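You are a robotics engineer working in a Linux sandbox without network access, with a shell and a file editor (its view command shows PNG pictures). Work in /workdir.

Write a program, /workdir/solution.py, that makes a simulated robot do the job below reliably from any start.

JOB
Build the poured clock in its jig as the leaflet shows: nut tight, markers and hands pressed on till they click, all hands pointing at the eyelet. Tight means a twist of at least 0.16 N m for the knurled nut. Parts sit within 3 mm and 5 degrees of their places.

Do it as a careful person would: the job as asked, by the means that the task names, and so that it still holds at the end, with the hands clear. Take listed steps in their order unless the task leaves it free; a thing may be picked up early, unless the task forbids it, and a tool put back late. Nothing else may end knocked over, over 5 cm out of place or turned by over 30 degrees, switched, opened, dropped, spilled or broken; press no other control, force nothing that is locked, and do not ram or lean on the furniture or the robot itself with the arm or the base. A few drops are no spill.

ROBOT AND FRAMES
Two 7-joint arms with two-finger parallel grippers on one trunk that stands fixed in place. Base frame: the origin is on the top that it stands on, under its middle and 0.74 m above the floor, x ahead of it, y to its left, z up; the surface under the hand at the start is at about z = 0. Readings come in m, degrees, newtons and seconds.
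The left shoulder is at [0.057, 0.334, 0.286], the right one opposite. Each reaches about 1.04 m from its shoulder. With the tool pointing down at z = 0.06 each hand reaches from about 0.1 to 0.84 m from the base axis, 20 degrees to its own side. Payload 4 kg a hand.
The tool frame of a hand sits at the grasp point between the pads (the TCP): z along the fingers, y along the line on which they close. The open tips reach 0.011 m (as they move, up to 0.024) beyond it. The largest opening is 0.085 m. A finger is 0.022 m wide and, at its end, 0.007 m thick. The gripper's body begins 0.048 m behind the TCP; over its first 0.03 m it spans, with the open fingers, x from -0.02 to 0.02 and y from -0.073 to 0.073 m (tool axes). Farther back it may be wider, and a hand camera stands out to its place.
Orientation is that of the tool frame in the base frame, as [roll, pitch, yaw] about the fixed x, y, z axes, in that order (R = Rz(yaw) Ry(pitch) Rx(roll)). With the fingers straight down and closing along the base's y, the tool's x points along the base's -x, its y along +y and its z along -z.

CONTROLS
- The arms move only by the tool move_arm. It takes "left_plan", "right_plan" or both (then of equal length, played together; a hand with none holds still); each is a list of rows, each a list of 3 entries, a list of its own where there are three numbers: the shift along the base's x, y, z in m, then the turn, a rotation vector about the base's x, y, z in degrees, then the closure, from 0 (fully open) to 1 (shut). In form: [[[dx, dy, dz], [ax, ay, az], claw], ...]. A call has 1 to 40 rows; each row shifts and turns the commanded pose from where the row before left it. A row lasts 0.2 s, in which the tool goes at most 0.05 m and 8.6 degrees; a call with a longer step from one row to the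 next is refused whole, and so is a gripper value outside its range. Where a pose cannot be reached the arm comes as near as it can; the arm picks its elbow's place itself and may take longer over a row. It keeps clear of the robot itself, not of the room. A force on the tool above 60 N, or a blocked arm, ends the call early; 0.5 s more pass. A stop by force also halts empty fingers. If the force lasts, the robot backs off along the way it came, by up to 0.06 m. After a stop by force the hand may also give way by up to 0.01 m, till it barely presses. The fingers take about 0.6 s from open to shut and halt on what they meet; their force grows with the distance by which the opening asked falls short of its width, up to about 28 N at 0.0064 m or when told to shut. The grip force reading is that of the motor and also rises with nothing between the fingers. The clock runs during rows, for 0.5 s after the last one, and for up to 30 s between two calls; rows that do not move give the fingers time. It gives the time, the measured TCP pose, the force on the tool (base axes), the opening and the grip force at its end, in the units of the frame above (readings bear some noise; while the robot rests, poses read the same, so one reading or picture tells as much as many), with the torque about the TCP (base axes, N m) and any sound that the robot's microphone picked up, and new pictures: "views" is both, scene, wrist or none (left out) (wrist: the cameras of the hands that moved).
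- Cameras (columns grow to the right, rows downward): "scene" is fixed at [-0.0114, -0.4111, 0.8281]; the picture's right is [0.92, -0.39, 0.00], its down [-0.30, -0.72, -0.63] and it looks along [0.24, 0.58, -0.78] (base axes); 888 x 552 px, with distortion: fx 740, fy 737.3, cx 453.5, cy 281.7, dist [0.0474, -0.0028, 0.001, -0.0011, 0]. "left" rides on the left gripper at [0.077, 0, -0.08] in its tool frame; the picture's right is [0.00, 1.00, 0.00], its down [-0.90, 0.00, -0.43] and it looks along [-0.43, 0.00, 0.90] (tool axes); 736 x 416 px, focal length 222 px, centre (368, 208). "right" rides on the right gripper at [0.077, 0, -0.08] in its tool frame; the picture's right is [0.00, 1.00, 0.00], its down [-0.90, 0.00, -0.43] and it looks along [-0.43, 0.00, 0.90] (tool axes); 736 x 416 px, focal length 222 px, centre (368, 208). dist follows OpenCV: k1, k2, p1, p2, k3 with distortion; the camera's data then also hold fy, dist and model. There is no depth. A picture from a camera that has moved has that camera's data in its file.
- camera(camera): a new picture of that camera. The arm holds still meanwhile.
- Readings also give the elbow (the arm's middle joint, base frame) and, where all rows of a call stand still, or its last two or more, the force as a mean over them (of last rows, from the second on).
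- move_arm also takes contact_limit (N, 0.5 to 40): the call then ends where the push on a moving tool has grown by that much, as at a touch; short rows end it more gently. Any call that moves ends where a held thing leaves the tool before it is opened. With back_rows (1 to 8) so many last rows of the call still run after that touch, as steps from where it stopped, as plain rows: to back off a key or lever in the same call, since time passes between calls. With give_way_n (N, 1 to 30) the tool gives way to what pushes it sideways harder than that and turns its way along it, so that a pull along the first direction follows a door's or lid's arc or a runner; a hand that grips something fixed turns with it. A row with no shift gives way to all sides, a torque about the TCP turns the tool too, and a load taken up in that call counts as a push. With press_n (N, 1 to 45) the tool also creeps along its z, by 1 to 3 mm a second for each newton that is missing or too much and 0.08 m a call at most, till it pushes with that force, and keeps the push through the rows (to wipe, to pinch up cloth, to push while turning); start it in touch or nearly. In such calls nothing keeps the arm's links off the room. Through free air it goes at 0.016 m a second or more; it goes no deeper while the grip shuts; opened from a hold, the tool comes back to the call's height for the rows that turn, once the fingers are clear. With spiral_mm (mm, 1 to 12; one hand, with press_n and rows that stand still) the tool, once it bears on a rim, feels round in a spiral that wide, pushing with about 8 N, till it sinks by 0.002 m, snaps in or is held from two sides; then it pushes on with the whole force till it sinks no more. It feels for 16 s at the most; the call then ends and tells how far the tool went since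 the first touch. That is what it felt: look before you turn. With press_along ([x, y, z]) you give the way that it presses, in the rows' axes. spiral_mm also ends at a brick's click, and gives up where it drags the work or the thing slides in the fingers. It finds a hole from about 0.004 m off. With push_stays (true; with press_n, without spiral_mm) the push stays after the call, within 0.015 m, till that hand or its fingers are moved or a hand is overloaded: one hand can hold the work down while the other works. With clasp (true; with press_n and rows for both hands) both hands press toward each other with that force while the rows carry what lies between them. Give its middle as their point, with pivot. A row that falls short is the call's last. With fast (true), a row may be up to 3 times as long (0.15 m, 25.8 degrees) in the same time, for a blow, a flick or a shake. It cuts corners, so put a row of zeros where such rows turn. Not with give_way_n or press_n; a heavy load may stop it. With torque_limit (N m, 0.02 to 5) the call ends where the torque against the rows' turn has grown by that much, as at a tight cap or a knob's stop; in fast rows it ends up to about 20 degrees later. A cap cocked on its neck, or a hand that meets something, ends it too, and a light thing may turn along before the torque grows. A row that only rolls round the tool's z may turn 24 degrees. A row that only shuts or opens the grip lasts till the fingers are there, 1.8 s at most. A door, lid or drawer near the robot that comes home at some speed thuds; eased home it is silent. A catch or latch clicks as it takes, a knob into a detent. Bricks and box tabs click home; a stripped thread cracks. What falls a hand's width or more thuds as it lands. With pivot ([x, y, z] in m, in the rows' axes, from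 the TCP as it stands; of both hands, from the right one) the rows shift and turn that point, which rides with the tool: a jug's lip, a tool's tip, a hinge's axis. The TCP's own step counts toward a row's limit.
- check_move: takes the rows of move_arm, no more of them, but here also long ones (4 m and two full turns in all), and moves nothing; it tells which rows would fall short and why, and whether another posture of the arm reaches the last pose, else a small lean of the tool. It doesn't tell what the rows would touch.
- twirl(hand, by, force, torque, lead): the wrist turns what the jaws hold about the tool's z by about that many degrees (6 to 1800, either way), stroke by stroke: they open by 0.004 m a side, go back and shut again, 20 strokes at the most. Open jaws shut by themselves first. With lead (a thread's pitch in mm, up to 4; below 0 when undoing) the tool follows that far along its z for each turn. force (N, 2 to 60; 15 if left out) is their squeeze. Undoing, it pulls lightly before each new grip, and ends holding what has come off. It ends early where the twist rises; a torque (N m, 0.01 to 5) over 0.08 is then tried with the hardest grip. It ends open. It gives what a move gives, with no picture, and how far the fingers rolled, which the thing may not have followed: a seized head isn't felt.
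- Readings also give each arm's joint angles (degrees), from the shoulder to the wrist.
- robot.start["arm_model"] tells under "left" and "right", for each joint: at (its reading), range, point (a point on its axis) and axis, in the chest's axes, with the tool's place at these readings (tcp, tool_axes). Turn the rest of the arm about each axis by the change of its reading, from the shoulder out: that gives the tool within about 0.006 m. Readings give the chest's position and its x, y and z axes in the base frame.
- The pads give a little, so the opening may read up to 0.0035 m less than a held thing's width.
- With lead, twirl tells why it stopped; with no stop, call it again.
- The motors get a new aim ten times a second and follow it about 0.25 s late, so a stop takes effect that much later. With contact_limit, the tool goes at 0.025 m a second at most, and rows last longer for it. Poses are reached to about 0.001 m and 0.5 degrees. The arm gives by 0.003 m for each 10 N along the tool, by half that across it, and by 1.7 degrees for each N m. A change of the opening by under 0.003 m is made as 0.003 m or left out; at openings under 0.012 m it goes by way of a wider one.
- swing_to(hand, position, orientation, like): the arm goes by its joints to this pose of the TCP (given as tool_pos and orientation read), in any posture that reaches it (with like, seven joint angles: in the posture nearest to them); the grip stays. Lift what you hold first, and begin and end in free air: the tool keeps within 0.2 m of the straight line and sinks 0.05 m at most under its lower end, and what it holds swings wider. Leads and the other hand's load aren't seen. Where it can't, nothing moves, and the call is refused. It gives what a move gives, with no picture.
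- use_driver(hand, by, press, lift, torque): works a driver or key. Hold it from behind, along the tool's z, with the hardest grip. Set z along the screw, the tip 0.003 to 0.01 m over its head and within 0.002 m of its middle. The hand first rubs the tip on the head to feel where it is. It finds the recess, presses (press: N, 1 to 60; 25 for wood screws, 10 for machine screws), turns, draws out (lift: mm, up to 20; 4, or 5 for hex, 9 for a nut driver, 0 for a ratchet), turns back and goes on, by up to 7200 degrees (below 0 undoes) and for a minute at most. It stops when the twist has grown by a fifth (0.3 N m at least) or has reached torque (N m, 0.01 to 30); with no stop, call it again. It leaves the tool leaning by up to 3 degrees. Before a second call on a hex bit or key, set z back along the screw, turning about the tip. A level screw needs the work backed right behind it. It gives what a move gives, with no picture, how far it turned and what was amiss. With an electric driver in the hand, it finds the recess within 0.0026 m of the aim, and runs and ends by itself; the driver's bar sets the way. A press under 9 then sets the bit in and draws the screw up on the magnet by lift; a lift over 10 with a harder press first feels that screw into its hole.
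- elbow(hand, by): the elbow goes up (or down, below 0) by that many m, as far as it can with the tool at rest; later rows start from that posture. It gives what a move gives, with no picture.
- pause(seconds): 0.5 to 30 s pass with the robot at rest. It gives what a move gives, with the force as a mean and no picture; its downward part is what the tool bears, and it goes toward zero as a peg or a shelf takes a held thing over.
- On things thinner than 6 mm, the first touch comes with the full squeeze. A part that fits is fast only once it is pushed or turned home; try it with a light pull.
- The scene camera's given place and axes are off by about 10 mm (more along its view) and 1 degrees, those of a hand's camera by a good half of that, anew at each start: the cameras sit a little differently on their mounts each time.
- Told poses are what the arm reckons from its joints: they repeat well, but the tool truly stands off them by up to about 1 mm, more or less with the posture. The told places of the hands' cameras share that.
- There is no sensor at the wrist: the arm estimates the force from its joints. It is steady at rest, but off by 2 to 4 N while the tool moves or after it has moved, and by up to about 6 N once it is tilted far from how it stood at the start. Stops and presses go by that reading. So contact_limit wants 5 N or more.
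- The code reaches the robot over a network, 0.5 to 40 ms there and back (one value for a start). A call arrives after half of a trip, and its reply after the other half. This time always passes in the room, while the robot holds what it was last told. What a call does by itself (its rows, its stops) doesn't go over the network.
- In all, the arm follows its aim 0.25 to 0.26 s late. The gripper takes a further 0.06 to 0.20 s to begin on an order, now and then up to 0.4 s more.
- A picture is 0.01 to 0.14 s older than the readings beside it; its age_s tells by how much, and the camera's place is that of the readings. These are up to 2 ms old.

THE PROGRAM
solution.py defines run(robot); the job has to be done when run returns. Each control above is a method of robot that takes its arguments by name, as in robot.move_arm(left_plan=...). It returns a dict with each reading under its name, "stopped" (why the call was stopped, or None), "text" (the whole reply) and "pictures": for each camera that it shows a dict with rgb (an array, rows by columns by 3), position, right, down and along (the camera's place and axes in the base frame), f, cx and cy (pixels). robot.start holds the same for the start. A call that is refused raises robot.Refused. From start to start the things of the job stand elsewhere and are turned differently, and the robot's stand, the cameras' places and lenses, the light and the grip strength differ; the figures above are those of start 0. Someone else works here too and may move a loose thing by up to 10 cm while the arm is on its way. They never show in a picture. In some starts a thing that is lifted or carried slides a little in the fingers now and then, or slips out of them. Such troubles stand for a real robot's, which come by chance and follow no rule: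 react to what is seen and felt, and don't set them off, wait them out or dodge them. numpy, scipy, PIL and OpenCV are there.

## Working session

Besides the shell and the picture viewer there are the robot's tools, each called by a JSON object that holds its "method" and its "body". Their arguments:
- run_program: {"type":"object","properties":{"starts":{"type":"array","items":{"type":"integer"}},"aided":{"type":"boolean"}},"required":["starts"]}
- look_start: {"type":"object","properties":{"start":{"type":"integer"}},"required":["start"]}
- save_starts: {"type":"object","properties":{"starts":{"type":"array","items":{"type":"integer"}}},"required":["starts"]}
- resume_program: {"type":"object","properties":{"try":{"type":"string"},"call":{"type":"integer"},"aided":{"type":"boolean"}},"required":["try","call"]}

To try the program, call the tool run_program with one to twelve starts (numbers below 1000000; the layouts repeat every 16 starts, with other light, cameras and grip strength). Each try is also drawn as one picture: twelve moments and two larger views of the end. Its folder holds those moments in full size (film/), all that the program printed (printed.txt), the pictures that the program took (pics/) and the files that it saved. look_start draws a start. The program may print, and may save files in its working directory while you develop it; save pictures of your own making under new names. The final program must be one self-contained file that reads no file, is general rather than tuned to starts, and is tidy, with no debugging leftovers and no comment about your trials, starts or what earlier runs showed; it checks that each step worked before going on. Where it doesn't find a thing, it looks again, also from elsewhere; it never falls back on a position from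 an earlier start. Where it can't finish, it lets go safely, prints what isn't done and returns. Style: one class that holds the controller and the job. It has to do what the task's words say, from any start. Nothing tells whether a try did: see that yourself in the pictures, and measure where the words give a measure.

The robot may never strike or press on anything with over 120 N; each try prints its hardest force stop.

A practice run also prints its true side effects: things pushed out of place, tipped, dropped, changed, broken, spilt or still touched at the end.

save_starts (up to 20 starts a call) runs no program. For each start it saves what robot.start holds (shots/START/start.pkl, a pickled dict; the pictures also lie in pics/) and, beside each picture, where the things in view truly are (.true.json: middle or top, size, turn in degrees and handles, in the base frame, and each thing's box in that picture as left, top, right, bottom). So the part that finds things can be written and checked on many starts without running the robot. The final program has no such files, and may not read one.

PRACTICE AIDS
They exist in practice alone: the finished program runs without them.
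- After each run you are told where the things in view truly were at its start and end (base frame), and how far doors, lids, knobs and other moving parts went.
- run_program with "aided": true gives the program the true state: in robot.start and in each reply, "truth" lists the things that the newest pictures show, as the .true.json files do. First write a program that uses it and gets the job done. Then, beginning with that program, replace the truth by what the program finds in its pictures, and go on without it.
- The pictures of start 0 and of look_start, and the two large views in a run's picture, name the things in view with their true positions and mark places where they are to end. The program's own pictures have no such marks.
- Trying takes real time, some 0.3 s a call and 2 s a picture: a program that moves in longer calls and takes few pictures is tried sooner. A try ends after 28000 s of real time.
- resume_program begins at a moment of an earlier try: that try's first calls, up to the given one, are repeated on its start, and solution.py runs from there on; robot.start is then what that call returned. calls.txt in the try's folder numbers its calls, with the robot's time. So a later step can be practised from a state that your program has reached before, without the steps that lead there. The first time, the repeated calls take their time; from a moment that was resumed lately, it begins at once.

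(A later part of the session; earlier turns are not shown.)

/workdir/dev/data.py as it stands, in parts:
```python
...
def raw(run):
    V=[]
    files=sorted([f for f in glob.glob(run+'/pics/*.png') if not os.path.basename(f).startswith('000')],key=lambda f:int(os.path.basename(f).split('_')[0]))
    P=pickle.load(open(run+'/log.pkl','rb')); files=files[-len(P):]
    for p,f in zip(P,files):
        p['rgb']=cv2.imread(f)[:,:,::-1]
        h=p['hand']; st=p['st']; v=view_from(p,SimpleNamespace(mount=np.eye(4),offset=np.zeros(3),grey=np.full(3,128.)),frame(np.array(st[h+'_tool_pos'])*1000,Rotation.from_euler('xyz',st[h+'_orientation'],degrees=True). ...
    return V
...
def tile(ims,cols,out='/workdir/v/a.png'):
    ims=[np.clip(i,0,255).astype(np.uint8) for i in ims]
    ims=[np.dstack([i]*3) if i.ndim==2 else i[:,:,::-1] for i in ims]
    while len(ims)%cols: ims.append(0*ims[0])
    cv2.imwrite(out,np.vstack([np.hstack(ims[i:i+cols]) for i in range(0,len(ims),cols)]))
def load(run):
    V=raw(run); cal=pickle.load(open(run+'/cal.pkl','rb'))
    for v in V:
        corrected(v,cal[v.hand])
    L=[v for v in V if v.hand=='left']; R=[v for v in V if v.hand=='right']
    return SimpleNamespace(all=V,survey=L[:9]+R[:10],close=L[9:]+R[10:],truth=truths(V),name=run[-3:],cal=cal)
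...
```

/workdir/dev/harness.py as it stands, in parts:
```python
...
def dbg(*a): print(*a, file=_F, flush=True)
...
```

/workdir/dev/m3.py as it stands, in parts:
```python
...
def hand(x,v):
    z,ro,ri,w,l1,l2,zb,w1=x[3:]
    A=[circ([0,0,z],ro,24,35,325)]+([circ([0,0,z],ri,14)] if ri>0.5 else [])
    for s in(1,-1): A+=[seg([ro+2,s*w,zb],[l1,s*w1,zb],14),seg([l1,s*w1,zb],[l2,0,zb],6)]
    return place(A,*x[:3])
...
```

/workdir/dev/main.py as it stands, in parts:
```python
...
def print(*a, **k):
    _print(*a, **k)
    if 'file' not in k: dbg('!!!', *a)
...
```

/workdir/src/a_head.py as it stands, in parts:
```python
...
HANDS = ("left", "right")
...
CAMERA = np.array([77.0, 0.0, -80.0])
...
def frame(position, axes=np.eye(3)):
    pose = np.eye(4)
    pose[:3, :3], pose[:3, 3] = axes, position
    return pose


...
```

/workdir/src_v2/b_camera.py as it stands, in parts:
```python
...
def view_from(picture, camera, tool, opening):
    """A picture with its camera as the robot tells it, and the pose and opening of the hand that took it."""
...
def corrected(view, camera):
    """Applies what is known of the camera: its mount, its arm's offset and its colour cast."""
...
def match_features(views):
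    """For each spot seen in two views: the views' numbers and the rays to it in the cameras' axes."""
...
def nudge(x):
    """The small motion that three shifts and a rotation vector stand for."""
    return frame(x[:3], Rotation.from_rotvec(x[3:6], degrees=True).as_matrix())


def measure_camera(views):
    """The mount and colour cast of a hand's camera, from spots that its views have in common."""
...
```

{"method": "run_program", "body": {"starts": [18,19,20,21,22,24,25,26,27,28], "aided": true}}

```text
start 18: the program ran to its end; ended at 842 s after 607 calls; force stops 0; side effects: none; picture: runs/028_start18/film.png
truly, at the start (base frame, m): clock movement middle [0.474, 0.228, 0.027], turned 110.0 degrees; poured clock face middle [0.278, 0.18, 0.048], turned -108.0 degrees; rubber washer middle [0.447, -0.118, 0.018], turned -67.0 degrees; steel washer middle [0.468, -0.166, 0.017], turned -67.0 degrees; large hour marker middle [0.176, -0.075, 0.008], turned 35.0 degrees; small hour marker middle [0.309, -0.101, 0.008], turned -50.0 degrees; small hour marker middle [0.317, -0.182, 0.016], turned -12.0 degrees; small hour marker middle [0.373, -0.104, 0.008], turned -59.0 degrees; small hour marker middle [0.161, -0.119, 0.008], turned 95.0 degrees; large hour marker middle [0.28, -0.219, 0.016], turned -90.0 degrees; small hour marker middle [0.374, -0.198, 0.008], turned 5.0 degrees; small hour marker middle [0.28, -0.143, 0.016], turned -90.0 degrees; large hour marker middle [0.362, -0.152, 0.008], turned -85.0 degrees; small hour marker middle [0.242, -0.219, 0.016], turned -90.0 degrees; small hour marker middle [0.28, -0.257, 0.016], turned -90.0 degrees; knurled nut middle [0.488, -0.214, 0.02], turned -67.0 degrees
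truly, at the end (base frame, m): clock movement middle [0.315, 0.0, 0.055], turned -180.0 degrees; poured clock face middle [0.278, 0.18, 0.048], turned -108.0 degrees; rubber washer middle [0.315, -0.001, 0.046], turned -66.0 degrees; steel washer middle [0.468, -0.166, 0.017], turned -67.0 degrees; large hour marker middle [0.176, -0.075, 0.008], turned 35.0 degrees; small hour marker middle [0.397, -0.2, 0.008], turned -51.0 degrees; small hour marker middle [0.317, -0.182, 0.016], turned -12.0 degrees; large hour marker middle [0.12, -0.209, 0.008], turned -168.0 degrees; small hour marker middle [0.373, -0.104, 0.008], turned -59.0 degrees; small hour marker middle [0.161, -0.119, 0.008], turned 95.0 degrees; large hour marker middle [0.28, -0.219, 0.016], turned -90.0 degrees; small hour marker middle [0.374, -0.198, 0.008], turned 5.0 degrees; small hour marker middle [0.28, -0.143, 0.016], turned -90.0 degrees; large hour marker middle [0.362, -0.152, 0.008], turned -85.0 degrees; small hour marker middle [0.242, -0.219, 0.016], turned -90.0 degrees; small hour marker middle [0.28, -0.257, 0.016], turned -90.0 degrees
Trying again: the rubber washer does not sit right.
Trying again: a rubber washer was not found.
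Trying again: a rubber washer was not found.
Trying again: a rubber washer was not found.
Trying again: a rubber washer was not found.
Trying again: a rubber washer was not found.
Trying again: a rubber washer was not found.
Gave up: a rubber washer was not found. Not done: rubber washer, face, steel washer, nut, tightening the nut, marker 12, marker 3, marker 6, marker 9, marker 1, marker 2, marker 4, marker 5, marker 7, marker 8, marker 10, marker 11, hour hand, minute hand, second hand.

start 19: the simulator could not run this start; take another

start 20: the simulator could not run this start; take another

start 21: the program did not end by itself; ended at 122 s after 95 calls; force stops 0; side effects: none; picture: runs/028_start21/film.png
truly, at the start (base frame, m): clock movement middle [0.44, 0.138, 0.027], turned -103.0 degrees; poured clock face middle [0.197, 0.152, 0.048], turned -65.0 degrees; rubber washer middle [0.415, -0.185, 0.018], turned -75.0 degrees; steel washer middle [0.428, -0.235, 0.017], turned -75.0 degrees; large hour marker middle [0.242, -0.193, 0.016], turned -90.0 degrees; small hour marker middle [0.322, -0.143, 0.008], turned 12.0 degrees; small hour marker middle [0.318, -0.269, 0.016], turned -90.0 degrees; large hour marker middle [0.242, -0.307, 0.016], turned -90.0 degrees; small hour marker middle [0.275, -0.156, 0.008], turned 78.0 degrees; small hour marker middle [0.184, -0.037, 0.008], turned -37.0 degrees; large hour marker middle [0.355, -0.163, 0.008], turned 116.0 degrees; small hour marker middle [0.384, -0.299, 0.006], turned -93.0 degrees; small hour marker middle [0.127, -0.064, 0.008], turned -27.0 degrees; large hour marker middle [0.318, -0.231, 0.016], turned -90.0 degrees; small hour marker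 middle [0.242, -0.269, 0.016], turned -90.0 degrees; small hour marker middle [0.28, -0.307, 0.016], turned -90.0 degrees
truly, at the end (base frame, m): clock movement middle [0.44, 0.138, 0.027], turned -103.0 degrees; poured clock face middle [0.197, 0.152, 0.048], turned -65.0 degrees; rubber washer middle [0.415, -0.185, 0.018], turned -75.0 degrees; steel washer middle [0.428, -0.235, 0.017], turned -75.0 degrees; large hour marker middle [0.242, -0.193, 0.016], turned -90.0 degrees; small hour marker middle [0.322, -0.143, 0.008], turned 12.0 degrees; small hour marker middle [0.318, -0.269, 0.016], turned -90.0 degrees; large hour marker middle [0.242, -0.307, 0.016], turned -90.0 degrees; small hour marker middle [0.275, -0.156, 0.008], turned 78.0 degrees; small hour marker middle [0.184, -0.037, 0.008], turned -37.0 degrees; large hour marker middle [0.355, -0.163, 0.008], turned 116.0 degrees; small hour marker middle [0.384, -0.299, 0.006], turned -93.0 degrees; small hour marker middle [0.127, -0.064, 0.008], turned -27.0 degrees; large hour marker middle [0.318, -0.231, 0.016], turned -90.0 degrees; small hour marker middle [0.242, -0.269, 0.016], turned -90.0 degrees; small hour marker middle [0.28, -0.307, 0.016], turned -90.0 degrees

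start 22: the program ran to its end; ended at 826 s after 548 calls; force stops 0; side effects: none; picture: runs/028_start22/film.png
truly, at the start (base frame, m): clock movement middle [0.486, 0.124, 0.027], turned 28.0 degrees; poured clock face middle [0.241, 0.031, 0.048], turned -54.0 degrees; rubber washer middle [0.39, -0.347, 0.018], turned -57.0 degrees; steel washer middle [0.418, -0.39, 0.017], turned -57.0 degrees; large hour marker middle [0.158, -0.258, 0.008], turned 138.0 degrees; small hour marker middle [0.195, -0.365, 0.008], turned -88.0 degrees; small hour marker middle [0.318, -0.419, 0.016], turned -90.0 degrees; large hour marker middle [0.149, -0.487, 0.008], turned 38.0 degrees; small hour marker middle [0.242, -0.293, 0.008], turned 129.0 degrees; small hour marker middle [0.132, -0.425, 0.008], turned 172.0 degrees; large hour marker middle [0.139, -0.337, 0.008], turned -48.0 degrees; small hour marker middle [0.318, -0.457, 0.016], turned -90.0 degrees; small hour marker middle [0.198, -0.276, 0.008], turned 117.0 degrees; large hour marker middle [0.318, -0.381, 0.016], turned -90.0 degrees; small hour marker middle [0.242, -0.419, 0.016], turned -90.0 degrees; small hour marker middle [0.28, -0.457, 0.016], turned -90.0 degrees
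truly, at the end (base frame, m): clock movement middle [0.315, -0.2, 0.055], turned 0.0 degrees; poured clock face middle [0.315, -0.201, 0.05], turned -89.0 degrees; steel washer middle [0.315, -0.201, 0.054], turned -29.0 degrees; large hour marker middle [0.389, -0.2, 0.055], turned 138.0 degrees; small hour marker middle [0.195, -0.365, 0.008], turned -88.0 degrees; small hour marker middle [0.318, -0.419, 0.016], turned -90.0 degrees; large hour marker middle [0.149, -0.487, 0.008], turned 38.0 degrees; small hour marker middle [0.242, -0.293, 0.008], turned 129.0 degrees; small hour marker middle [0.132, -0.425, 0.008], turned 172.0 degrees; large hour marker middle [0.459, -0.299, 0.008], turned -110.0 degrees; small hour marker middle [0.318, -0.457, 0.016], turned -90.0 degrees; small hour marker middle [0.198, -0.276, 0.008], turned 117.0 degrees; large hour marker middle [0.316, -0.275, 0.055], turned -89.0 degrees; small hour marker middle [0.242, -0.419, 0.016], turned -90.0 degrees; small hour marker middle [0.28, -0.457, 0.016], turned -90.0 degrees; knurled nut middle [0.315, -0.2, 0.058], turned -45.0 degrees
Trying again: a place is out of reach.
Trying again: a place is out of reach.
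Trying again: a place is out of reach.
Trying again: a place is out of reach.
Trying again: a place is out of reach.
Trying again: a place is out of reach.
Trying again: a place is out of reach.
Gave up: a place is out of reach. Not done: marker 6, marker 9, marker 1, marker 2, marker 4, marker 5, marker 7, marker 8, marker 10, marker 11, hour hand, minute hand, second hand.

start 24: the program ran to its end; ended at 665 s after 634 calls; force stops 0; side effects: none; picture: runs/028_start24/film.png
truly, at the start (base frame, m): clock movement middle [0.489, 0.139, 0.027], turned 41.0 degrees; poured clock face middle [0.301, 0.261, 0.048], turned -119.0 degrees; rubber washer middle [0.443, -0.119, 0.018], turned -70.0 degrees; steel washer middle [0.461, -0.168, 0.017], turned -70.0 degrees; large hour marker middle [0.074, -0.09, 0.008], turned 80.0 degrees; small hour marker middle [0.12, -0.071, 0.008], turned -82.0 degrees; small hour marker middle [0.323, -0.203, 0.016], turned -87.0 degrees; large hour marker middle [0.156, -0.332, 0.008], turned 148.0 degrees; small hour marker middle [0.32, -0.127, 0.016], turned -87.0 degrees; small hour marker middle [0.282, -0.166, 0.016], turned -93.0 degrees; large hour marker middle [0.106, -0.169, 0.008], turned 142.0 degrees; small hour marker middle [0.375, -0.265, 0.008], turned -64.0 degrees; small hour marker middle [0.17, -0.074, 0.008], turned 70.0 degrees; large hour marker middle [0.368, -0.162, 0.008], turned 146.0 degrees; small hour marker middle [0.243, -0.305, 0.007], turned 156.0 degrees; small hour marker middle [0.064, -0.145, 0.008], turned -167.0 degrees
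truly, at the end (base frame, m): clock movement middle [0.315, 0.0, 0.055], turned -1.0 degrees; poured clock face middle [0.315, 0.0, 0.05], turned -89.0 degrees; steel washer middle [0.315, 0.0, 0.054], turned -70.0 degrees; large hour marker middle [0.315, -0.074, 0.055], turned 80.0 degrees; small hour marker middle [0.12, -0.071, 0.008], turned -82.0 degrees; small hour marker middle [0.323, -0.203, 0.016], turned -87.0 degrees; large hour marker middle [0.156, -0.332, 0.008], turned 148.0 degrees; small hour marker middle [0.32, -0.127, 0.016], turned -87.0 degrees; small hour marker middle [0.282, -0.166, 0.016], turned -93.0 degrees; large hour marker middle [0.241, -0.001, 0.055], turned 142.0 degrees; small hour marker middle [0.375, -0.265, 0.008], turned -64.0 degrees; small hour marker middle [0.17, -0.074, 0.008], turned 70.0 degrees; large hour marker middle [0.389, 0.0, 0.055], turned 49.0 degrees; small hour marker middle [0.243, -0.305, 0.007], turned 156.0 degrees; small hour marker middle [0.064, -0.145, 0.008], turned -167.0 degrees; knurled nut middle [0.315, 0.0, 0.058], turned -85.0 degrees
Trying again: a place is out of reach.
Trying again: a place is out of reach.
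Trying again: a place is out of reach.
Trying again: a place is out of reach.
Trying again: a place is out of reach.
Trying again: a place is out of reach.
Trying again: a place is out of reach.
Gave up: a place is out of reach. Not done: marker 9, marker 1, marker 2, marker 4, marker 5, marker 7, marker 8, marker 10, marker 11, hour hand, minute hand, second hand.

start 25: the simulator could not run this start; take another

start 26: the program ran to its end; ended at 1164 s after 746 calls; force stops 0; side effects: none; picture: runs/028_start26/film.png
truly, at the start (base frame, m): clock movement middle [0.427, 0.268, 0.027], turned -77.0 degrees; poured clock face middle [0.265, 0.149, 0.048], turned -81.0 degrees; rubber washer middle [0.468, -0.21, 0.018], turned -85.0 degrees; steel washer middle [0.472, -0.261, 0.017], turned -85.0 degrees; large hour marker middle [0.189, -0.035, 0.008], turned 173.0 degrees; small hour marker middle [0.12, -0.066, 0.008], turned -121.0 degrees; small hour marker middle [0.407, -0.187, 0.008], turned 26.0 degrees; large hour marker middle [0.084, -0.208, 0.008], turned -130.0 degrees; small hour marker middle [0.439, -0.147, 0.008], turned -94.0 degrees; small hour marker middle [0.242, -0.231, 0.016], turned -90.0 degrees; large hour marker middle [0.143, -0.161, 0.008], turned -8.0 degrees; small hour marker middle [0.411, -0.303, 0.008], turned -106.0 degrees; small hour marker middle [0.316, -0.144, 0.008], turned 64.0 degrees; large hour marker middle [0.318, -0.231, 0.016], turned -90.0 degrees; small hour marker middle [0.078, -0.247, 0.008], turned 130.0 degrees; small hour marker middle [0.282, -0.368, 0.006], turned 0.0 degrees
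truly, at the end (base frame, m): poured clock face middle [0.314, -0.05, 0.05], turned -90.0 degrees; steel washer middle [0.315, -0.049, 0.054], turned -85.0 degrees; large hour marker middle [0.388, -0.049, 0.055], turned -109.0 degrees; small hour marker middle [0.25, -0.013, 0.055], turned -141.0 degrees; small hour marker middle [0.278, -0.114, 0.055], turned -14.0 degrees; large hour marker middle [0.314, 0.024, 0.055], turned 176.0 degrees; small hour marker middle [0.352, -0.114, 0.055], turned -93.0 degrees; small hour marker middle [0.251, -0.087, 0.055], turned -89.0 degrees; large hour marker middle [0.24, -0.05, 0.055], turned -6.0 degrees; small hour marker middle [0.277, 0.014, 0.055], turned -65.0 degrees; small hour marker middle [0.379, -0.087, 0.055], turned 65.0 degrees; large hour marker middle [0.315, -0.124, 0.055], turned -90.0 degrees; small hour marker middle [0.351, 0.014, 0.055], turned 30.0 degrees; small hour marker middle [0.378, -0.013, 0.055], turned -45.0 degrees; knurled nut middle [0.315, -0.05, 0.058], turned -98.0 degrees; hour hand middle [0.336, -0.05, 0.068], turned -90.0 degrees
Trying again: the nut binds before it is down.
Trying again: the fingers missed the large marker.
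Trying again: the large marker does not click.
Trying again: the large marker does not click.
Trying again: the hour hand does not click.
The clock is built.

start 27: the program ran to its end; ended at 626 s after 604 calls; force stops 0; side effects: none; picture: runs/028_start27/film.png
truly, at the start (base frame, m): clock movement middle [0.442, 0.11, 0.027], turned -14.0 degrees; poured clock face middle [0.219, 0.14, 0.048], turned -67.0 degrees; rubber washer middle [0.412, -0.183, 0.018], turned -78.0 degrees; steel washer middle [0.423, -0.233, 0.017], turned -78.0 degrees; large hour marker middle [0.106, -0.035, 0.008], turned 104.0 degrees; small hour marker middle [0.178, -0.147, 0.008], turned -83.0 degrees; small hour marker middle [0.318, -0.269, 0.016], turned -90.0 degrees; large hour marker middle [0.137, -0.177, 0.008], turned 65.0 degrees; small hour marker middle [0.354, -0.163, 0.008], turned -128.0 degrees; small hour marker middle [0.26, -0.143, 0.008], turned 40.0 degrees; large hour marker middle [0.127, -0.256, 0.008], turned -7.0 degrees; small hour marker middle [0.318, -0.307, 0.016], turned -90.0 degrees; small hour marker middle [0.175, -0.113, 0.008], turned 144.0 degrees; large hour marker middle [0.318, -0.231, 0.016], turned -90.0 degrees; small hour marker middle [0.175, -0.243, 0.006], turned -115.0 degrees; small hour marker middle [0.28, -0.307, 0.016], turned -90.0 degrees
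truly, at the end (base frame, m): clock movement middle [0.316, -0.05, 0.055], turned 90.0 degrees; poured clock face middle [0.315, -0.051, 0.05], turned -89.0 degrees; steel washer middle [0.315, -0.051, 0.054], turned -78.0 degrees; large hour marker middle [0.316, -0.125, 0.055], turned 103.0 degrees; small hour marker middle [0.178, -0.147, 0.008], turned -83.0 degrees; small hour marker middle [0.318, -0.269, 0.016], turned -90.0 degrees; large hour marker middle [0.241, -0.052, 0.055], turned 67.0 degrees; small hour marker middle [0.354, -0.163, 0.008], turned -128.0 degrees; small hour marker middle [0.16, 0.001, 0.008], turned 40.0 degrees; large hour marker middle [0.127, -0.256, 0.008], turned -7.0 degrees; small hour marker middle [0.318, -0.307, 0.016], turned -90.0 degrees; small hour marker middle [0.175, -0.113, 0.008], turned 144.0 degrees; large hour marker middle [0.389, -0.05, 0.055], turned -70.0 degrees; small hour marker middle [0.175, -0.243, 0.006], turned -115.0 degrees; small hour marker middle [0.28, -0.307, 0.016], turned -90.0 degrees; knurled nut middle [0.316, -0.05, 0.058], turned -107.0 degrees
Trying again: the fingers missed the large marker.
Trying again: a place is out of reach.
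Trying again: a place is out of reach.
Trying again: a place is out of reach.
Trying again: a place is out of reach.
Trying again: a place is out of reach.
Trying again: a place is out of reach.
Gave up: a place is out of reach. Not done: marker 9, marker 1, marker 2, marker 4, marker 5, marker 7, marker 8, marker 10, marker 11, hour hand, minute hand, second hand.

start 28: the program did not end by itself; ended at 125 s after 95 calls; force stops 0; side effects: none; picture: runs/028_start28/film.png
truly, at the start (base frame, m): clock movement middle [0.467, 0.155, 0.027], turned -153.0 degrees; poured clock face middle [0.308, 0.14, 0.048], turned -79.0 degrees; rubber washer middle [0.444, -0.17, 0.018], turned -74.0 degrees; steel washer middle [0.459, -0.22, 0.017], turned -74.0 degrees; large hour marker middle [0.154, -0.02, 0.008], turned 17.0 degrees; small hour marker middle [0.199, -0.069, 0.008], turned 142.0 degrees; small hour marker middle [0.359, -0.313, 0.008], turned -165.0 degrees; large hour marker middle [0.165, -0.227, 0.008], turned -119.0 degrees; small hour marker middle [0.318, -0.193, 0.016], turned -90.0 degrees; small hour marker middle [0.329, -0.139, 0.008], turned -60.0 degrees; large hour marker middle [0.136, -0.189, 0.008], turned 141.0 degrees; small hour marker middle [0.318, -0.307, 0.016], turned -90.0 degrees; small hour marker middle [0.154, -0.076, 0.008], turned -147.0 degrees; large hour marker middle [0.384, -0.166, 0.008], turned 117.0 degrees; small hour marker middle [0.242, -0.269, 0.016], turned -90.0 degrees; small hour marker middle [0.28, -0.307, 0.016], turned -90.0 degrees
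truly, at the end (base frame, m): clock movement middle [0.467, 0.155, 0.027], turned -153.0 degrees; poured clock face middle [0.308, 0.14, 0.048], turned -79.0 degrees; rubber washer middle [0.444, -0.17, 0.018], turned -74.0 degrees; steel washer middle [0.459, -0.22, 0.017], turned -74.0 degrees; large hour marker middle [0.154, -0.02, 0.008], turned 17.0 degrees; small hour marker middle [0.199, -0.069, 0.008], turned 142.0 degrees; small hour marker middle [0.359, -0.313, 0.008], turned -165.0 degrees; large hour marker middle [0.165, -0.227, 0.008], turned -119.0 degrees; small hour marker middle [0.318, -0.193, 0.016], turned -90.0 degrees; small hour marker middle [0.329, -0.139, 0.008], turned -60.0 degrees; large hour marker middle [0.136, -0.189, 0.008], turned 141.0 degrees; small hour marker middle [0.318, -0.307, 0.016], turned -90.0 degrees; small hour marker middle [0.154, -0.076, 0.008], turned -147.0 degrees; large hour marker middle [0.384, -0.166, 0.008], turned 117.0 degrees; small hour marker middle [0.242, -0.269, 0.016], turned -90.0 degrees; small hour marker middle [0.28, -0.307, 0.016], turned -90.0 degrees
```

```bash
cd /workdir; free -m; ls runs | grep 028; for s in 19 20 21 25 28; do echo == $s; tail -n 2 runs/028_start$s/dbg.txt | cut -c1-200; tail -n 3 runs/028_start$s/printed.txt; done; cat /sys/fs/cgroup/memory.events /sys/fs/cgroup/memory.max 2>/dev/null; dmesg 2>/dev/null | grep -i -E "oom|killed" | tail -5; ls -la runs/028_start26/*.pkl; grep -h gauge runs/028*/dbg.txt
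```

```text
               total        used        free      shared  buff/cache   available
Mem:            3984         365        3306          13         542        3619
Swap:              0           0           0
028_start18
028_start19
028_start20
028_start21
028_start22
028_start24
028_start25
028_start26
028_start27
028_start28
== 19
  * gauge left [ 2.  -1.1 -0.2] [-3.1 -8.3  3.8]
  * ident face [231.3 176.6  45. ] ax[-0.  0.  1.] yaw26.6 q0.59 tilt 0.0
== 20
  * gauge left [-1.1 -1.2 -0.3] [-1.7 -2.   4.9]
  * ident face [330.6 230.5  45. ] ax[-0.  0.  1.] yaw6.6 q0.59 tilt 0.0
== 21
  * gauge left [ 1.1 -0.4  0.1] [ 1.1 -0.6 -1.4]
  * ident face [196.4 151.7  45. ] ax[-0. -0.  1.] yaw24.9 q0.59 tilt 0.0
== 25
  * gauge left [ 0.3 -0.8 -0.3] [-11.9  -5.   12.4]
  * ident face [254.4 246.2  45. ] ax[-0. -0.  1.] yaw-31.2 q0.49 tilt 0.0
== 28
  * gauge left [ 0.7 -1.1 -0.2] [-0.7 -4.1  1.4]
  * ident face [307.5 140.3  45. ] ax[-0. -0.  1.] yaw11.4 q0.62 tilt 0.0
-rw-r--r-- 1 agent agent     28143 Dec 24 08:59 runs/028_start26/cal.pkl
-rw-r--r-- 1 agent agent    391543 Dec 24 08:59 runs/028_start26/log.pkl
-rw-r--r-- 1 agent agent 134258282 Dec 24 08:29 runs/028_start26/state1.pkl
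-rw-r--r-- 1 agent agent 122622004 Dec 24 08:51 runs/028_start26/state12.pkl
-rw-r--r-- 1 agent agent 134258214 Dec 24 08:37 runs/028_start26/state2.pkl
-rw-r--r-- 1 agent agent  76076760 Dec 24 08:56 runs/028_start26/state20.pkl
-rw-r--r-- 1 agent agent 128440111 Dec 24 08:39 runs/028_start26/state3.pkl
-rw-r--r-- 1 agent agent 134258197 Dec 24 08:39 runs/028_start26/state4.pkl
-rw-r--r-- 1 agent agent 140076578 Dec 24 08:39 runs/028_start26/state5.pkl
-rw-r--r-- 1 agent agent 145894519 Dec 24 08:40 runs/028_start26/state6.pkl
-rw-r--r-- 1 agent agent 151712605 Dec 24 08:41 runs/028_start26/state7.pkl
-rw-r--r-- 1 agent agent 151712598 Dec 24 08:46 runs/028_start26/state8.pkl
  * gauge right [0. 0. 0.] [-2.9 21.9  7.9]
  * gauge left [-3.2 -0.1 -0.4] [-1.7 -1.7  2.1]
  * gauge right [0.  0.  0.4] [ 0.6  2.5 -1.8]
  * gauge left [ 2.  -1.1 -0.2] [-3.1 -8.3  3.8]
  * gauge right [0.  0.  0.2] [ 5.8  1.2 -0.7]
  * gauge left [-1.1 -1.2 -0.3] [-1.7 -2.   4.9]
  * gauge right [ 0.   0.  -0.7] [-2.6  1.2  4. ]
  * gauge left [ 1.1 -0.4  0.1] [ 1.1 -0.6 -1.4]
  * gauge right [ 0.   0.  -0.2] [-0.9 -1.7  7.8]
  * gauge left [ 0.7 -0.1  0. ] [-2.6  1.5 -5.3]
  * gauge right [ 0.   0.  -0.6] [1.1 2.1 0.1]
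  * gauge left [ 0.5  1.3 -0.4] [ 8.4 -5.5  1.5]
  * gauge right [0. 0. 0.] [ 0.1 -3.6 -3.1]
  * gauge left [ 0.3 -0.8 -0.3] [-11.9  -5.   12.4]
  * gauge right [0. 0. 0.] [ 0.6 -2.6  2.3]
  * gauge left [-0.2  1.1 -0.1] [-2.9 -1.2  3.3]
  * gauge right [ 0.   0.  -0.3] [-6.5 -0.5 -7.9]
  * gauge left [0.2 0.  0. ] [ 6.8  1.3 -0.4]
  * gauge right [ 0.   0.  -0.2] [ 2.6 -2.6  0.9]
  * gauge left [ 0.7 -1.1 -0.2] [-0.7 -4.1  1.4]
```

```bash
cd /workdir
rm -f runs/02[0-5]*/state*.pkl; cat > dev/t_true.py <<'EOF'
exec(open('/workdir/dev/data.py').read())
def true_mount(V):
    obs=[]
    for v in V:
        for t in v.truth or []:
            if 'marker' in t['name'] and t['tilt']==0 and t.get('box'):
                b=np.array(t['box'],float)
                if b[0]>5 and b[1]>5 and b[2]<730 and b[3]<410: obs.append((v,np.array(t['centre'])*1000,(b[:2]+b[2:])/2))
    T=np.array([o[0].told for o in obs]); P=np.array([o[1] for o in obs]); U=np.array([o[2] for o in obs]); f=V[0].f; c=V[0].centre+0.5
    def r(x):
        M=T@nudge(x); l=np.einsum('ni,nij->nj',P-M[:,:3,3],M[:,:3,:3]); return (l[:,:2]/l[:,2:]*f+c-U).ravel()
    s=least_squares(r,np.zeros(6),loss='cauchy',f_scale=0.7); return s.x,np.median(abs(s.fun)),len(obs)
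def six(M): return np.r_[M[:3,3],Rotation.from_matrix(M[:3,:3]).as_rotvec(degrees=True)]
if __name__=='__main__':
  for run in sorted(glob.glob('/workdir/runs/028*')+glob.glob('/workdir/runs/025*')):
    if not os.path.exists(run+'/cal.pkl'): continue
    P=pickle.load(open(run+'/log.pkl','rb')); cal=pickle.load(open(run+'/cal.pkl','rb'))
    for h in HANDS:
        V=[SimpleNamespace(truth=p['truth'],told=frame(np.array(p['position'])*1000,Rotation.from_matrix(np.array([p[k] for k in('right','down','along')]).T).as_matrix()),f=p['f'],centre=np.array([p['cx'],p['cy']])-0.5) for p in P if p['hand']==h]
        x,m,n=true_mount(V); print(run[-11:],h[0],'true',x,'%.2f'%m,n,'err',six(cal[h].mount)-x)
EOF
python dev/t_true.py
```

```text
Traceback (most recent call last):
  File "/workdir/dev/t_true.py", line 20, in <module>
    x,m,n=true_mount(V); print(run[-11:],h[0],'true',x,'%.2f'%m,n,'err',six(cal[h].mount)-x)
          ~~~~~~~~~~^^^
  File "/workdir/dev/t_true.py", line 12, in true_mount
    s=least_squares(r,np.zeros(6),loss='cauchy',f_scale=0.7); return s.x,np.median(abs(s.fun)),len(obs)
  File "/workdir/dev/t_true.py", line 11, in r
    M=T@nudge(x); l=np.einsum('ni,nij->nj',P-M[:,:3,3],M[:,:3,:3]); return (l[:,:2]/l[:,2:]*f+c-U).ravel()
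      ~^~~~~~~~~
ValueError: matmul: Input operand 1 has a mismatch in its core dimension 0, with gufunc signature (n?,k),(k,m?)->(n?,m?) (size 4 is different from 0)
```

```bash
cd /workdir && python -c "
import pickle
P=pickle.load(open('runs/028_start18/log.pkl','rb'))
for i in (0,3,15): print(P[i]['hand'], len(P[i]['truth'] or []), (P[i]['truth'] or [None])[-1])"; ls runs/028_start18/pics | head -12; cat runs/028_start18/pics/006_right.json | head -c 600
```

```text
right 16 {'name': 'knurled nut', 'centre': [0.488, -0.214, 0.02], 'size': [0.023, 0.023, 0.008], 'yaw': -67.0, 'tilt': 0, 'foot_top_z': [0.016, 0.024]}
right 16 {'name': 'small hour marker', 'centre': [0.28, -0.257, 0.016], 'size': [0.012, 0.012, 0.015], 'yaw': -90.0, 'tilt': 0, 'foot_top_z': [0.009, 0.024]}
left 16 {'name': 'knurled nut', 'centre': [0.488, -0.214, 0.02], 'size': [0.023, 0.023, 0.008], 'yaw': -67.0, 'tilt': 0, 'foot_top_z': [0.016, 0.024]}
000_left.json
000_left.png
000_right.json
000_right.png
000_scene.json
000_scene.png
006_right.json
006_right.png
009_right.json
009_right.png
013_right.json
013_right.png
{"position": [0.3293, -0.2702, 0.2507], "right": [0.6446, 0.7645, 0.0005], "down": [0.691, -0.5829, 0.4276], "along": [0.3272, -0.2753, -0.904], "f": 221.5, "cx": 368.0, "cy": 208.0, "age_s": 0.02}
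```

```bash
cd /workdir && cat > dev/t_true.py <<'EOF'
exec(open('/workdir/dev/data.py').read())
def raw_first(run):
    """views of the bearings step, also of runs that died"""
    import json,re
    L=open(run+'/dbg.txt').read().split('\n'); V=[]; st={}
    files=sorted([f for f in glob.glob(run+'/pics/*.png') if not os.path.basename(f).startswith('000')],key=lambda f:int(os.path.basename(f).split('_')[0]))[:27]
    for f in files:
        p=json.load(open(f[:-3]+'json')); p['rgb']=cv2.imread(f)[:,:,::-1]
        told=frame(np.array(p['position'])*1000,Rotation.from_matrix(np.array([p[k] for k in('right','down','along')]).T).as_matrix())
        C=frame(CAMERA,np.array([[0,1,0],[-0.9033,0,-0.429],[-0.429,0,0.9033]]).T)
        v=view_from(p,SimpleNamespace(mount=np.eye(4),offset=np.zeros(3),grey=np.full(3,128.)),told@np.linalg.inv(C),85); v.hand=f.split('_')[-1][:-4]; V.append(v)
    return V
def six(M): return np.r_[M[:3,3],Rotation.from_matrix(M[:3,:3]).as_rotvec(degrees=True)]
if __name__=='__main__':
  out={}
  for run in sorted(glob.glob('/workdir/runs/028*')+glob.glob('/workdir/runs/025*')):
    V=raw_first(run)
    for h in HANDS:
        W=[v for v in V if v.hand==h]
        if len(W)>8: out[run[-11:],h]=(*match_features(W),np.array([v.told for v in W]))
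  pickle.dump(out,open('/workdir/dev/matches.pkl','wb')); print(len(out),[len(o[0]) for o in out.values()])
EOF
time python dev/t_true.py; cat > dev/t.py <<'EOF'
exec(open('/workdir/dev/data.py').read())
M=pickle.load(open('/workdir/dev/matches.pkl','rb'))
def solve(numbers,rays,told,scales,prior,x=np.zeros(6)):
    def misses(x):
        poses=(told@nudge(x))[numbers]; origins,ways=poses[...,:3,3],np.einsum("npij,npj->npi",poses[...,:3,:3],rays)
        normals=np.cross((origins[:,1]-origins[:,0])[:,None],ways)
        return 221.5*(normals[:,0]*ways[:,1]).sum(1)/np.linalg.norm(normals,axis=(1,2))
    for s in scales:
        x=least_squares(lambda x:np.r_[misses(x),np.tile(x/[6,6,6,.5,.5,.5]*s*0.3,prior)],x,loss='cauchy',f_scale=s,x_scale=[3,3,3,1,1,1]).x
    return x,(abs(misses(x))<0.4).sum()
for k,m in M.items():
    a=solve(*m,(8,3,1,.4),0); b=solve(*m,(3,1,.4),10)
    print(k[0][-3:],k[1][0],len(m[0]),a[0].round(1),a[1],'|',b[0].round(1),b[1])
EOF
python dev/t.py
```

```text
30 [2799, 4151, 3469, 4601, 2292, 2764, 3883, 3047, 2578, 2372, 3625, 5134, 2146, 3374, 4405, 3815, 1977, 3788, 1934, 3908, 3720, 4325, 3515, 4067, 2449, 2567, 3351, 5101, 4497, 4798]
rt0 l 2799 [ 5.   4.9  1.2  0.2 -0.1  0.1] 971 | [ 5.   4.9  1.2  0.2 -0.1  0.1] 971
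rt0 r 4151 [-6.   5.7 -5.9 -0.1 -0.  -0.2] 906 | [-6.   5.7 -5.9 -0.1 -0.  -0.2] 907
rt1 l 3469 [ 1.8 -2.8 12.7 -0.3  0.3 -0.2] 701 | [ 1.8 -2.8 12.7 -0.3  0.3 -0.2] 701
rt1 r 4601 [ 6.   0.6 18.6  0.4  0.4 -0. ] 928 | [ 6.   0.6 18.6  0.4  0.4 -0. ] 932
rt2 l 2292 [ 4.9  2.9  1.9  0.2 -0.4 -0.1] 596 | [ 4.8  2.9  1.9  0.2 -0.4 -0.1] 597
rt2 r 2764 [-1.7  0.7 -2.3  0.3  0.3 -0.2] 646 | [-1.7  0.6 -2.3  0.3  0.3 -0.2] 646
rt3 l 3883 [ 2.7 -0.5  0.6 -0.  -0.3 -0.4] 663 | [ 2.7 -0.5  0.6 -0.  -0.3 -0.4] 662
rt3 r 3047 [ 1.6 -1.3  7.  -0.3 -0.  -0.1] 776 | [ 1.6 -1.3  7.  -0.3 -0.  -0.1] 776
rt4 l 2578 [ 0.7 -2.  -5.  -0.1 -0.1 -0.6] 866 | [ 0.7 -2.  -5.  -0.1 -0.1 -0.6] 866
rt4 r 2372 [-4.6  1.4 -0.7 -0.3 -0.2  0.5] 564 | [-4.6  1.4 -0.7 -0.3 -0.2  0.5] 563
t18 l 3625 [-1.7 -1.4  1.6  0.1 -0.2  0.4] 1341 | [-1.7 -1.4  1.6  0.1 -0.2  0.4] 1341
t18 r 5134 [-6.5  4.5 -0.8  0.3  0.2  0.5] 1284 | [-6.5  4.5 -0.8  0.3  0.2  0.5] 1284
t19 l 2146 [-3.1 -8.5  4.2 -0.7  0.7  0.2] 475 | [-3.1 -8.5  4.2 -0.7  0.7  0.2] 478
t19 r 3374 [ 0.6  3.5 -4.1  0.   0.   0.4] 882 | [ 0.6  3.5 -4.1  0.   0.   0.4] 883
t20 l 4405 [-1.7 -1.7  4.   0.1 -0.  -0.2] 1212 | [-1.7 -1.7  4.   0.1 -0.  -0.2] 1212
t20 r 3815 [ 5.8  2.2 -2.9 -0.2 -0.5  0.3] 831 | [ 5.8  2.2 -2.9 -0.2 -0.5  0.3] 830
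t21 l 1977 [ 1.1 -0.3 -2.1 -0.1 -0.   0.4] 523 | [ 1.1 -0.3 -2.  -0.1 -0.   0.4] 524
t21 r 3788 [-2.6  2.2  2.  -0.6 -0.1  0. ] 1234 | [-2.6  2.2  2.  -0.6 -0.1  0. ] 1234
t22 l 1934 [-2.6  1.8 -5.9  0.3  0.1  0.1] 490 | [-2.6  1.8 -5.9  0.3  0.1  0.1] 490
t22 r 3908 [-0.9 -0.8  5.9 -0.4 -0.2  0.4] 999 | [-0.9 -0.8  5.9 -0.4 -0.2  0.4] 999
t24 l 3720 [ 8.4 -4.7  0.  -0.5  0.2 -0.6] 830 | [ 8.4 -4.7  0.  -0.5  0.2 -0.6] 828
t24 r 4325 [ 1.2  3.5 -2.9 -0.2 -0.8  0.4] 944 | [ 1.2  3.5 -2.9 -0.2 -0.8  0.4] 946
t25 l 3515 [-11.9  -4.8  12.   -0.7   0.    0.6] 738 | [-11.9  -4.8  12.   -0.7   0.    0.6] 738
t25 r 4067 [ 0.1 -2.6 -5.1  0.2 -0.  -0.1] 1011 | [ 0.1 -2.6 -5.1  0.2 -0.  -0.1] 1011
t26 l 2449 [-2.9 -0.9  2.9  0.  -0.   0.2] 537 | [-2.9 -0.9  2.9  0.  -0.   0.2] 537
t26 r 2567 [ 0.6 -1.9  0.8 -0.1 -0.8  0.4] 722 | [ 0.6 -1.9  0.8 -0.1 -0.8  0.4] 721
t27 l 3351 [ 6.8  1.5 -0.9 -0.2  0.5 -0.8] 843 | [ 6.8  1.5 -0.9 -0.2  0.5 -0.8] 842
t27 r 5101 [ -6.4   0.9 -11.2  -0.6  -0.2  -0.1] 1118 | [ -6.4   0.9 -11.2  -0.6  -0.2  -0.1] 1118
t28 l 4497 [-0.7 -3.6  0.6  0.4 -0.   0.6] 1002 | [-0.7 -3.6  0.6  0.4 -0.   0.6] 1001
t28 r 4798 [ 2.6 -1.9 -0.7  0.   0.8 -0.3] 1077 | [ 2.6 -1.9 -0.7  0.   0.8 -0.3] 1077
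real	1m9.632s
user	1m46.808s
sys	0m2.090s
```

```bash
cd /workdir && grep -E "ident|gauge|\* jig" runs/028_start18/dbg.txt | head; cat > dev/t.py <<'EOF'
exec(open('/workdir/dev/data.py').read())
V=raw('/workdir/runs/028_start18')[:14]
def six(M): return np.r_[M[:3,3],Rotation.from_matrix(M[:3,:3]).as_rotvec(degrees=True)]
print([v.hand[0] for v in V])
c=measure_camera(V[:10]); print(six(c.mount),len(c.spots))
for v in V: corrected(v,c)
c=measure_camera(V); print(six(c.mount),len(c.spots))
print(six(pickle.load(open('/workdir/runs/028_start18/cal.pkl','rb'))['right'].mount))
EOF
python dev/t.py
```

```text
  * ident jig [317.7   0.5   0. ] ax[0. 0. 1.] yaw-0.4 q0.68 tilt 0.0
  * ident jig [318.9   0.   -0.6] ax[0. 0. 1.] yaw0.5 q0.25 tilt 0.0
  * gauge right [0. 0. 0.] [-2.9 21.9  7.9]
  * ident jig [315.6  -0.    0.2] ax[0. 0. 1.] yaw0.0 q0.88 tilt 0.0
  * gauge left [-3.2 -0.1 -0.4] [-1.7 -1.7  2.1]
  * ident face [281.7 179.4  45. ] ax[0. 0. 1.] yaw-17.5 q0.45 tilt 0.0
  * jig jig [318.9   0.    0. ] ax[0. 0. 1.] yaw0.5 q0.68 leaflet 545 {'left': (array([-3.2, -0.1, -0.4]), array([-1.7, -1.7,  2.1])), 'right': (array([0., 0., 0.]), array([-2.9, 21.9,  7.9]))}
['r', 'r', 'r', 'r', 'r', 'r', 'r', 'r', 'r', 'r', 'r', 'r', 'r', 'r']
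[-3.04 21.05 10.37  4.81 -0.35 -0.09] 159
[-2.92 21.65  8.51  4.82 -0.48 -0.01] 242
[-2.92 21.92  7.94  4.82 -0.48 -0.01]
```

```bash
cd /workdir && cat > dev/t.py <<'EOF'
exec(open('/workdir/dev/data.py').read())
M=pickle.load(open('/workdir/dev/matches.pkl','rb'))
V=raw('/workdir/runs/028_start18')[:14]
M['bad10','r']=(*match_features(V[:10]),np.array([v.told for v in V[:10]]))
M['bad14','r']=(*match_features(V),np.array([v.told for v in V]))
def solve(numbers,rays,told,scales,w):
    def misses(x):
        poses=(told@nudge(x))[numbers]; origins,ways=poses[...,:3,3],np.einsum("npij,npj->npi",poses[...,:3,:3],rays)
        normals=np.cross((origins[:,1]-origins[:,0])[:,None],ways)
        return 221.5*(normals[:,0]*ways[:,1]).sum(1)/np.linalg.norm(normals,axis=(1,2))
    x=np.zeros(6); spread=np.array([6,6,8,.4,.4,.4])
    for s in scales:
        x=least_squares(lambda x:np.r_[np.arctan(misses(x)/s),w*x/spread],x,x_scale=spread,max_nfev=30).x
    return x,(abs(misses(x))<0.4).sum()
rng=np.random.default_rng(0)
for k,m in M.items():
    t=time.time(); a=solve(*m,(6,3,1.5,.6),0.5); t=time.time()-t
    res=[]
    for i in range(4):
        s=rng.random(len(m[0]))<0.25
        if i%2: s&=m[0].max(1)<10
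        res.append(abs(solve(m[0][s],m[1][s],m[2],(6,3,1.5,.6),0.5)[0]-a[0])[:3].max())
    print(k[0][-5:],k[1][0],a[0].round(1),a[1],np.round(res,1),'%.1fs'%t)
EOF
python dev/t.py
```

```text
tart0 l [ 5.1  4.9  1.2  0.2 -0.1  0.1] 968 [0.1 0.2 0.3 0.3] 0.2s
tart0 r [-6.   5.5 -6.  -0.2  0.  -0.2] 903 [0.1 0.4 0.2 0.2] 0.6s
tart1 l [ 1.8 -2.8 12.7 -0.4  0.3 -0.2] 703 [0.2 0.1 0.4 0.9] 0.4s
tart1 r [ 6.   0.6 18.6  0.4  0.4 -0. ] 930 [0.4 0.5 0.5 0.2] 0.4s
tart2 l [ 4.8  2.9  1.9  0.2 -0.4 -0.1] 600 [0.2 0.5 0.3 0.5] 0.2s
tart2 r [-1.7  0.5 -2.4  0.2  0.3 -0.2] 650 [0.6 0.6 0.4 2.4] 0.2s
tart3 l [ 2.7 -0.6  0.6 -0.  -0.3 -0.4] 659 [0.3 0.5 0.1 0.3] 0.4s
tart3 r [ 1.6 -1.3  7.  -0.3 -0.  -0.1] 779 [0.4 0.4 0.5 0.9] 0.2s
tart4 l [ 0.7 -1.9 -4.9 -0.1 -0.1 -0.6] 868 [0.1 0.7 0.3 0.5] 0.1s
tart4 r [-4.6  1.2 -0.8 -0.4 -0.2  0.5] 569 [0.3 1.8 0.3 1.8] 0.2s
art18 l [-1.7 -1.4  1.6  0.1 -0.2  0.4] 1341 [0.  0.2 0.1 0.5] 0.3s
art18 r [-6.5  4.5 -0.8  0.2  0.2  0.5] 1281 [0.3 0.4 0.3 0.5] 0.4s
art19 l [-3.1 -8.4  4.2 -0.7  0.7  0.2] 477 [0.4 0.5 0.3 0.2] 0.2s
art19 r [ 0.6  3.5 -4.1  0.   0.   0.4] 882 [0.2 0.9 0.2 0.4] 0.2s
art20 l [-1.6 -1.7  4.1  0.1 -0.  -0.2] 1214 [0.2 0.3 0.2 0.2] 0.3s
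art20 r [ 5.8  2.2 -2.8 -0.2 -0.5  0.3] 828 [0.2 0.7 0.3 0.5] 0.3s
art21 l [ 1.1 -0.2 -2.  -0.1 -0.   0.4] 524 [0.1 0.3 0.3 0.6] 0.1s
art21 r [-2.6  2.1  2.  -0.6 -0.1  0. ] 1235 [0.7 0.3 0.1 0.9] 0.2s
art22 l [-2.6  1.8 -5.9  0.3  0.1  0.1] 491 [0.2 0.6 0.5 0.6] 0.2s
art22 r [-0.9 -0.9  5.9 -0.4 -0.2  0.4] 999 [0.1 0.6 0.5 0.6] 0.4s
art24 l [ 8.4 -4.7  0.  -0.5  0.2 -0.6] 828 [0.4 0.6 0.4 0.2] 0.6s
art24 r [ 1.2  3.4 -2.9 -0.3 -0.8  0.4] 951 [1.1 1.3 0.2 1.1] 0.5s
art25 l [-11.9  -4.9  12.   -0.7   0.    0.6] 739 [0.2 0.9 0.6 0.7] 0.2s
art25 r [ 0.1 -2.7 -5.1  0.2 -0.  -0.1] 1010 [0.2 0.2 0.4 0.6] 0.4s
art26 l [-2.8 -1.   2.9 -0.  -0.   0.2] 544 [0.3 0.1 0.3 0.6] 0.2s
art26 r [ 0.6 -1.9  0.7 -0.1 -0.8  0.4] 720 [0.1 0.8 0.6 0.4] 0.2s
art27 l [ 6.8  1.4 -0.9 -0.2  0.5 -0.8] 845 [0.3 0.2 0.2 0.1] 0.2s
art27 r [ -6.5   0.8 -11.2  -0.7  -0.2  -0.1] 1120 [0.6 0.3 0.1 0.9] 0.5s
art28 l [-0.7 -3.6  0.6  0.4 -0.   0.6] 998 [0.3 0.5 0.3 0.3] 0.3s
art28 r [ 2.6 -1.9 -0.7  0.   0.8 -0.3] 1073 [0.2 0.7 0.5 1.9] 0.4s
bad10 r [-6.2  4.3 -0.9  0.2  0.1  0.5] 630 [0.3 0.5 0.6 0.7] 0.4s
bad14 r [-6.5  4.5 -0.8  0.2  0.2  0.5] 1247 [0.3 0.6 0.1 0.4] 1.1s
```

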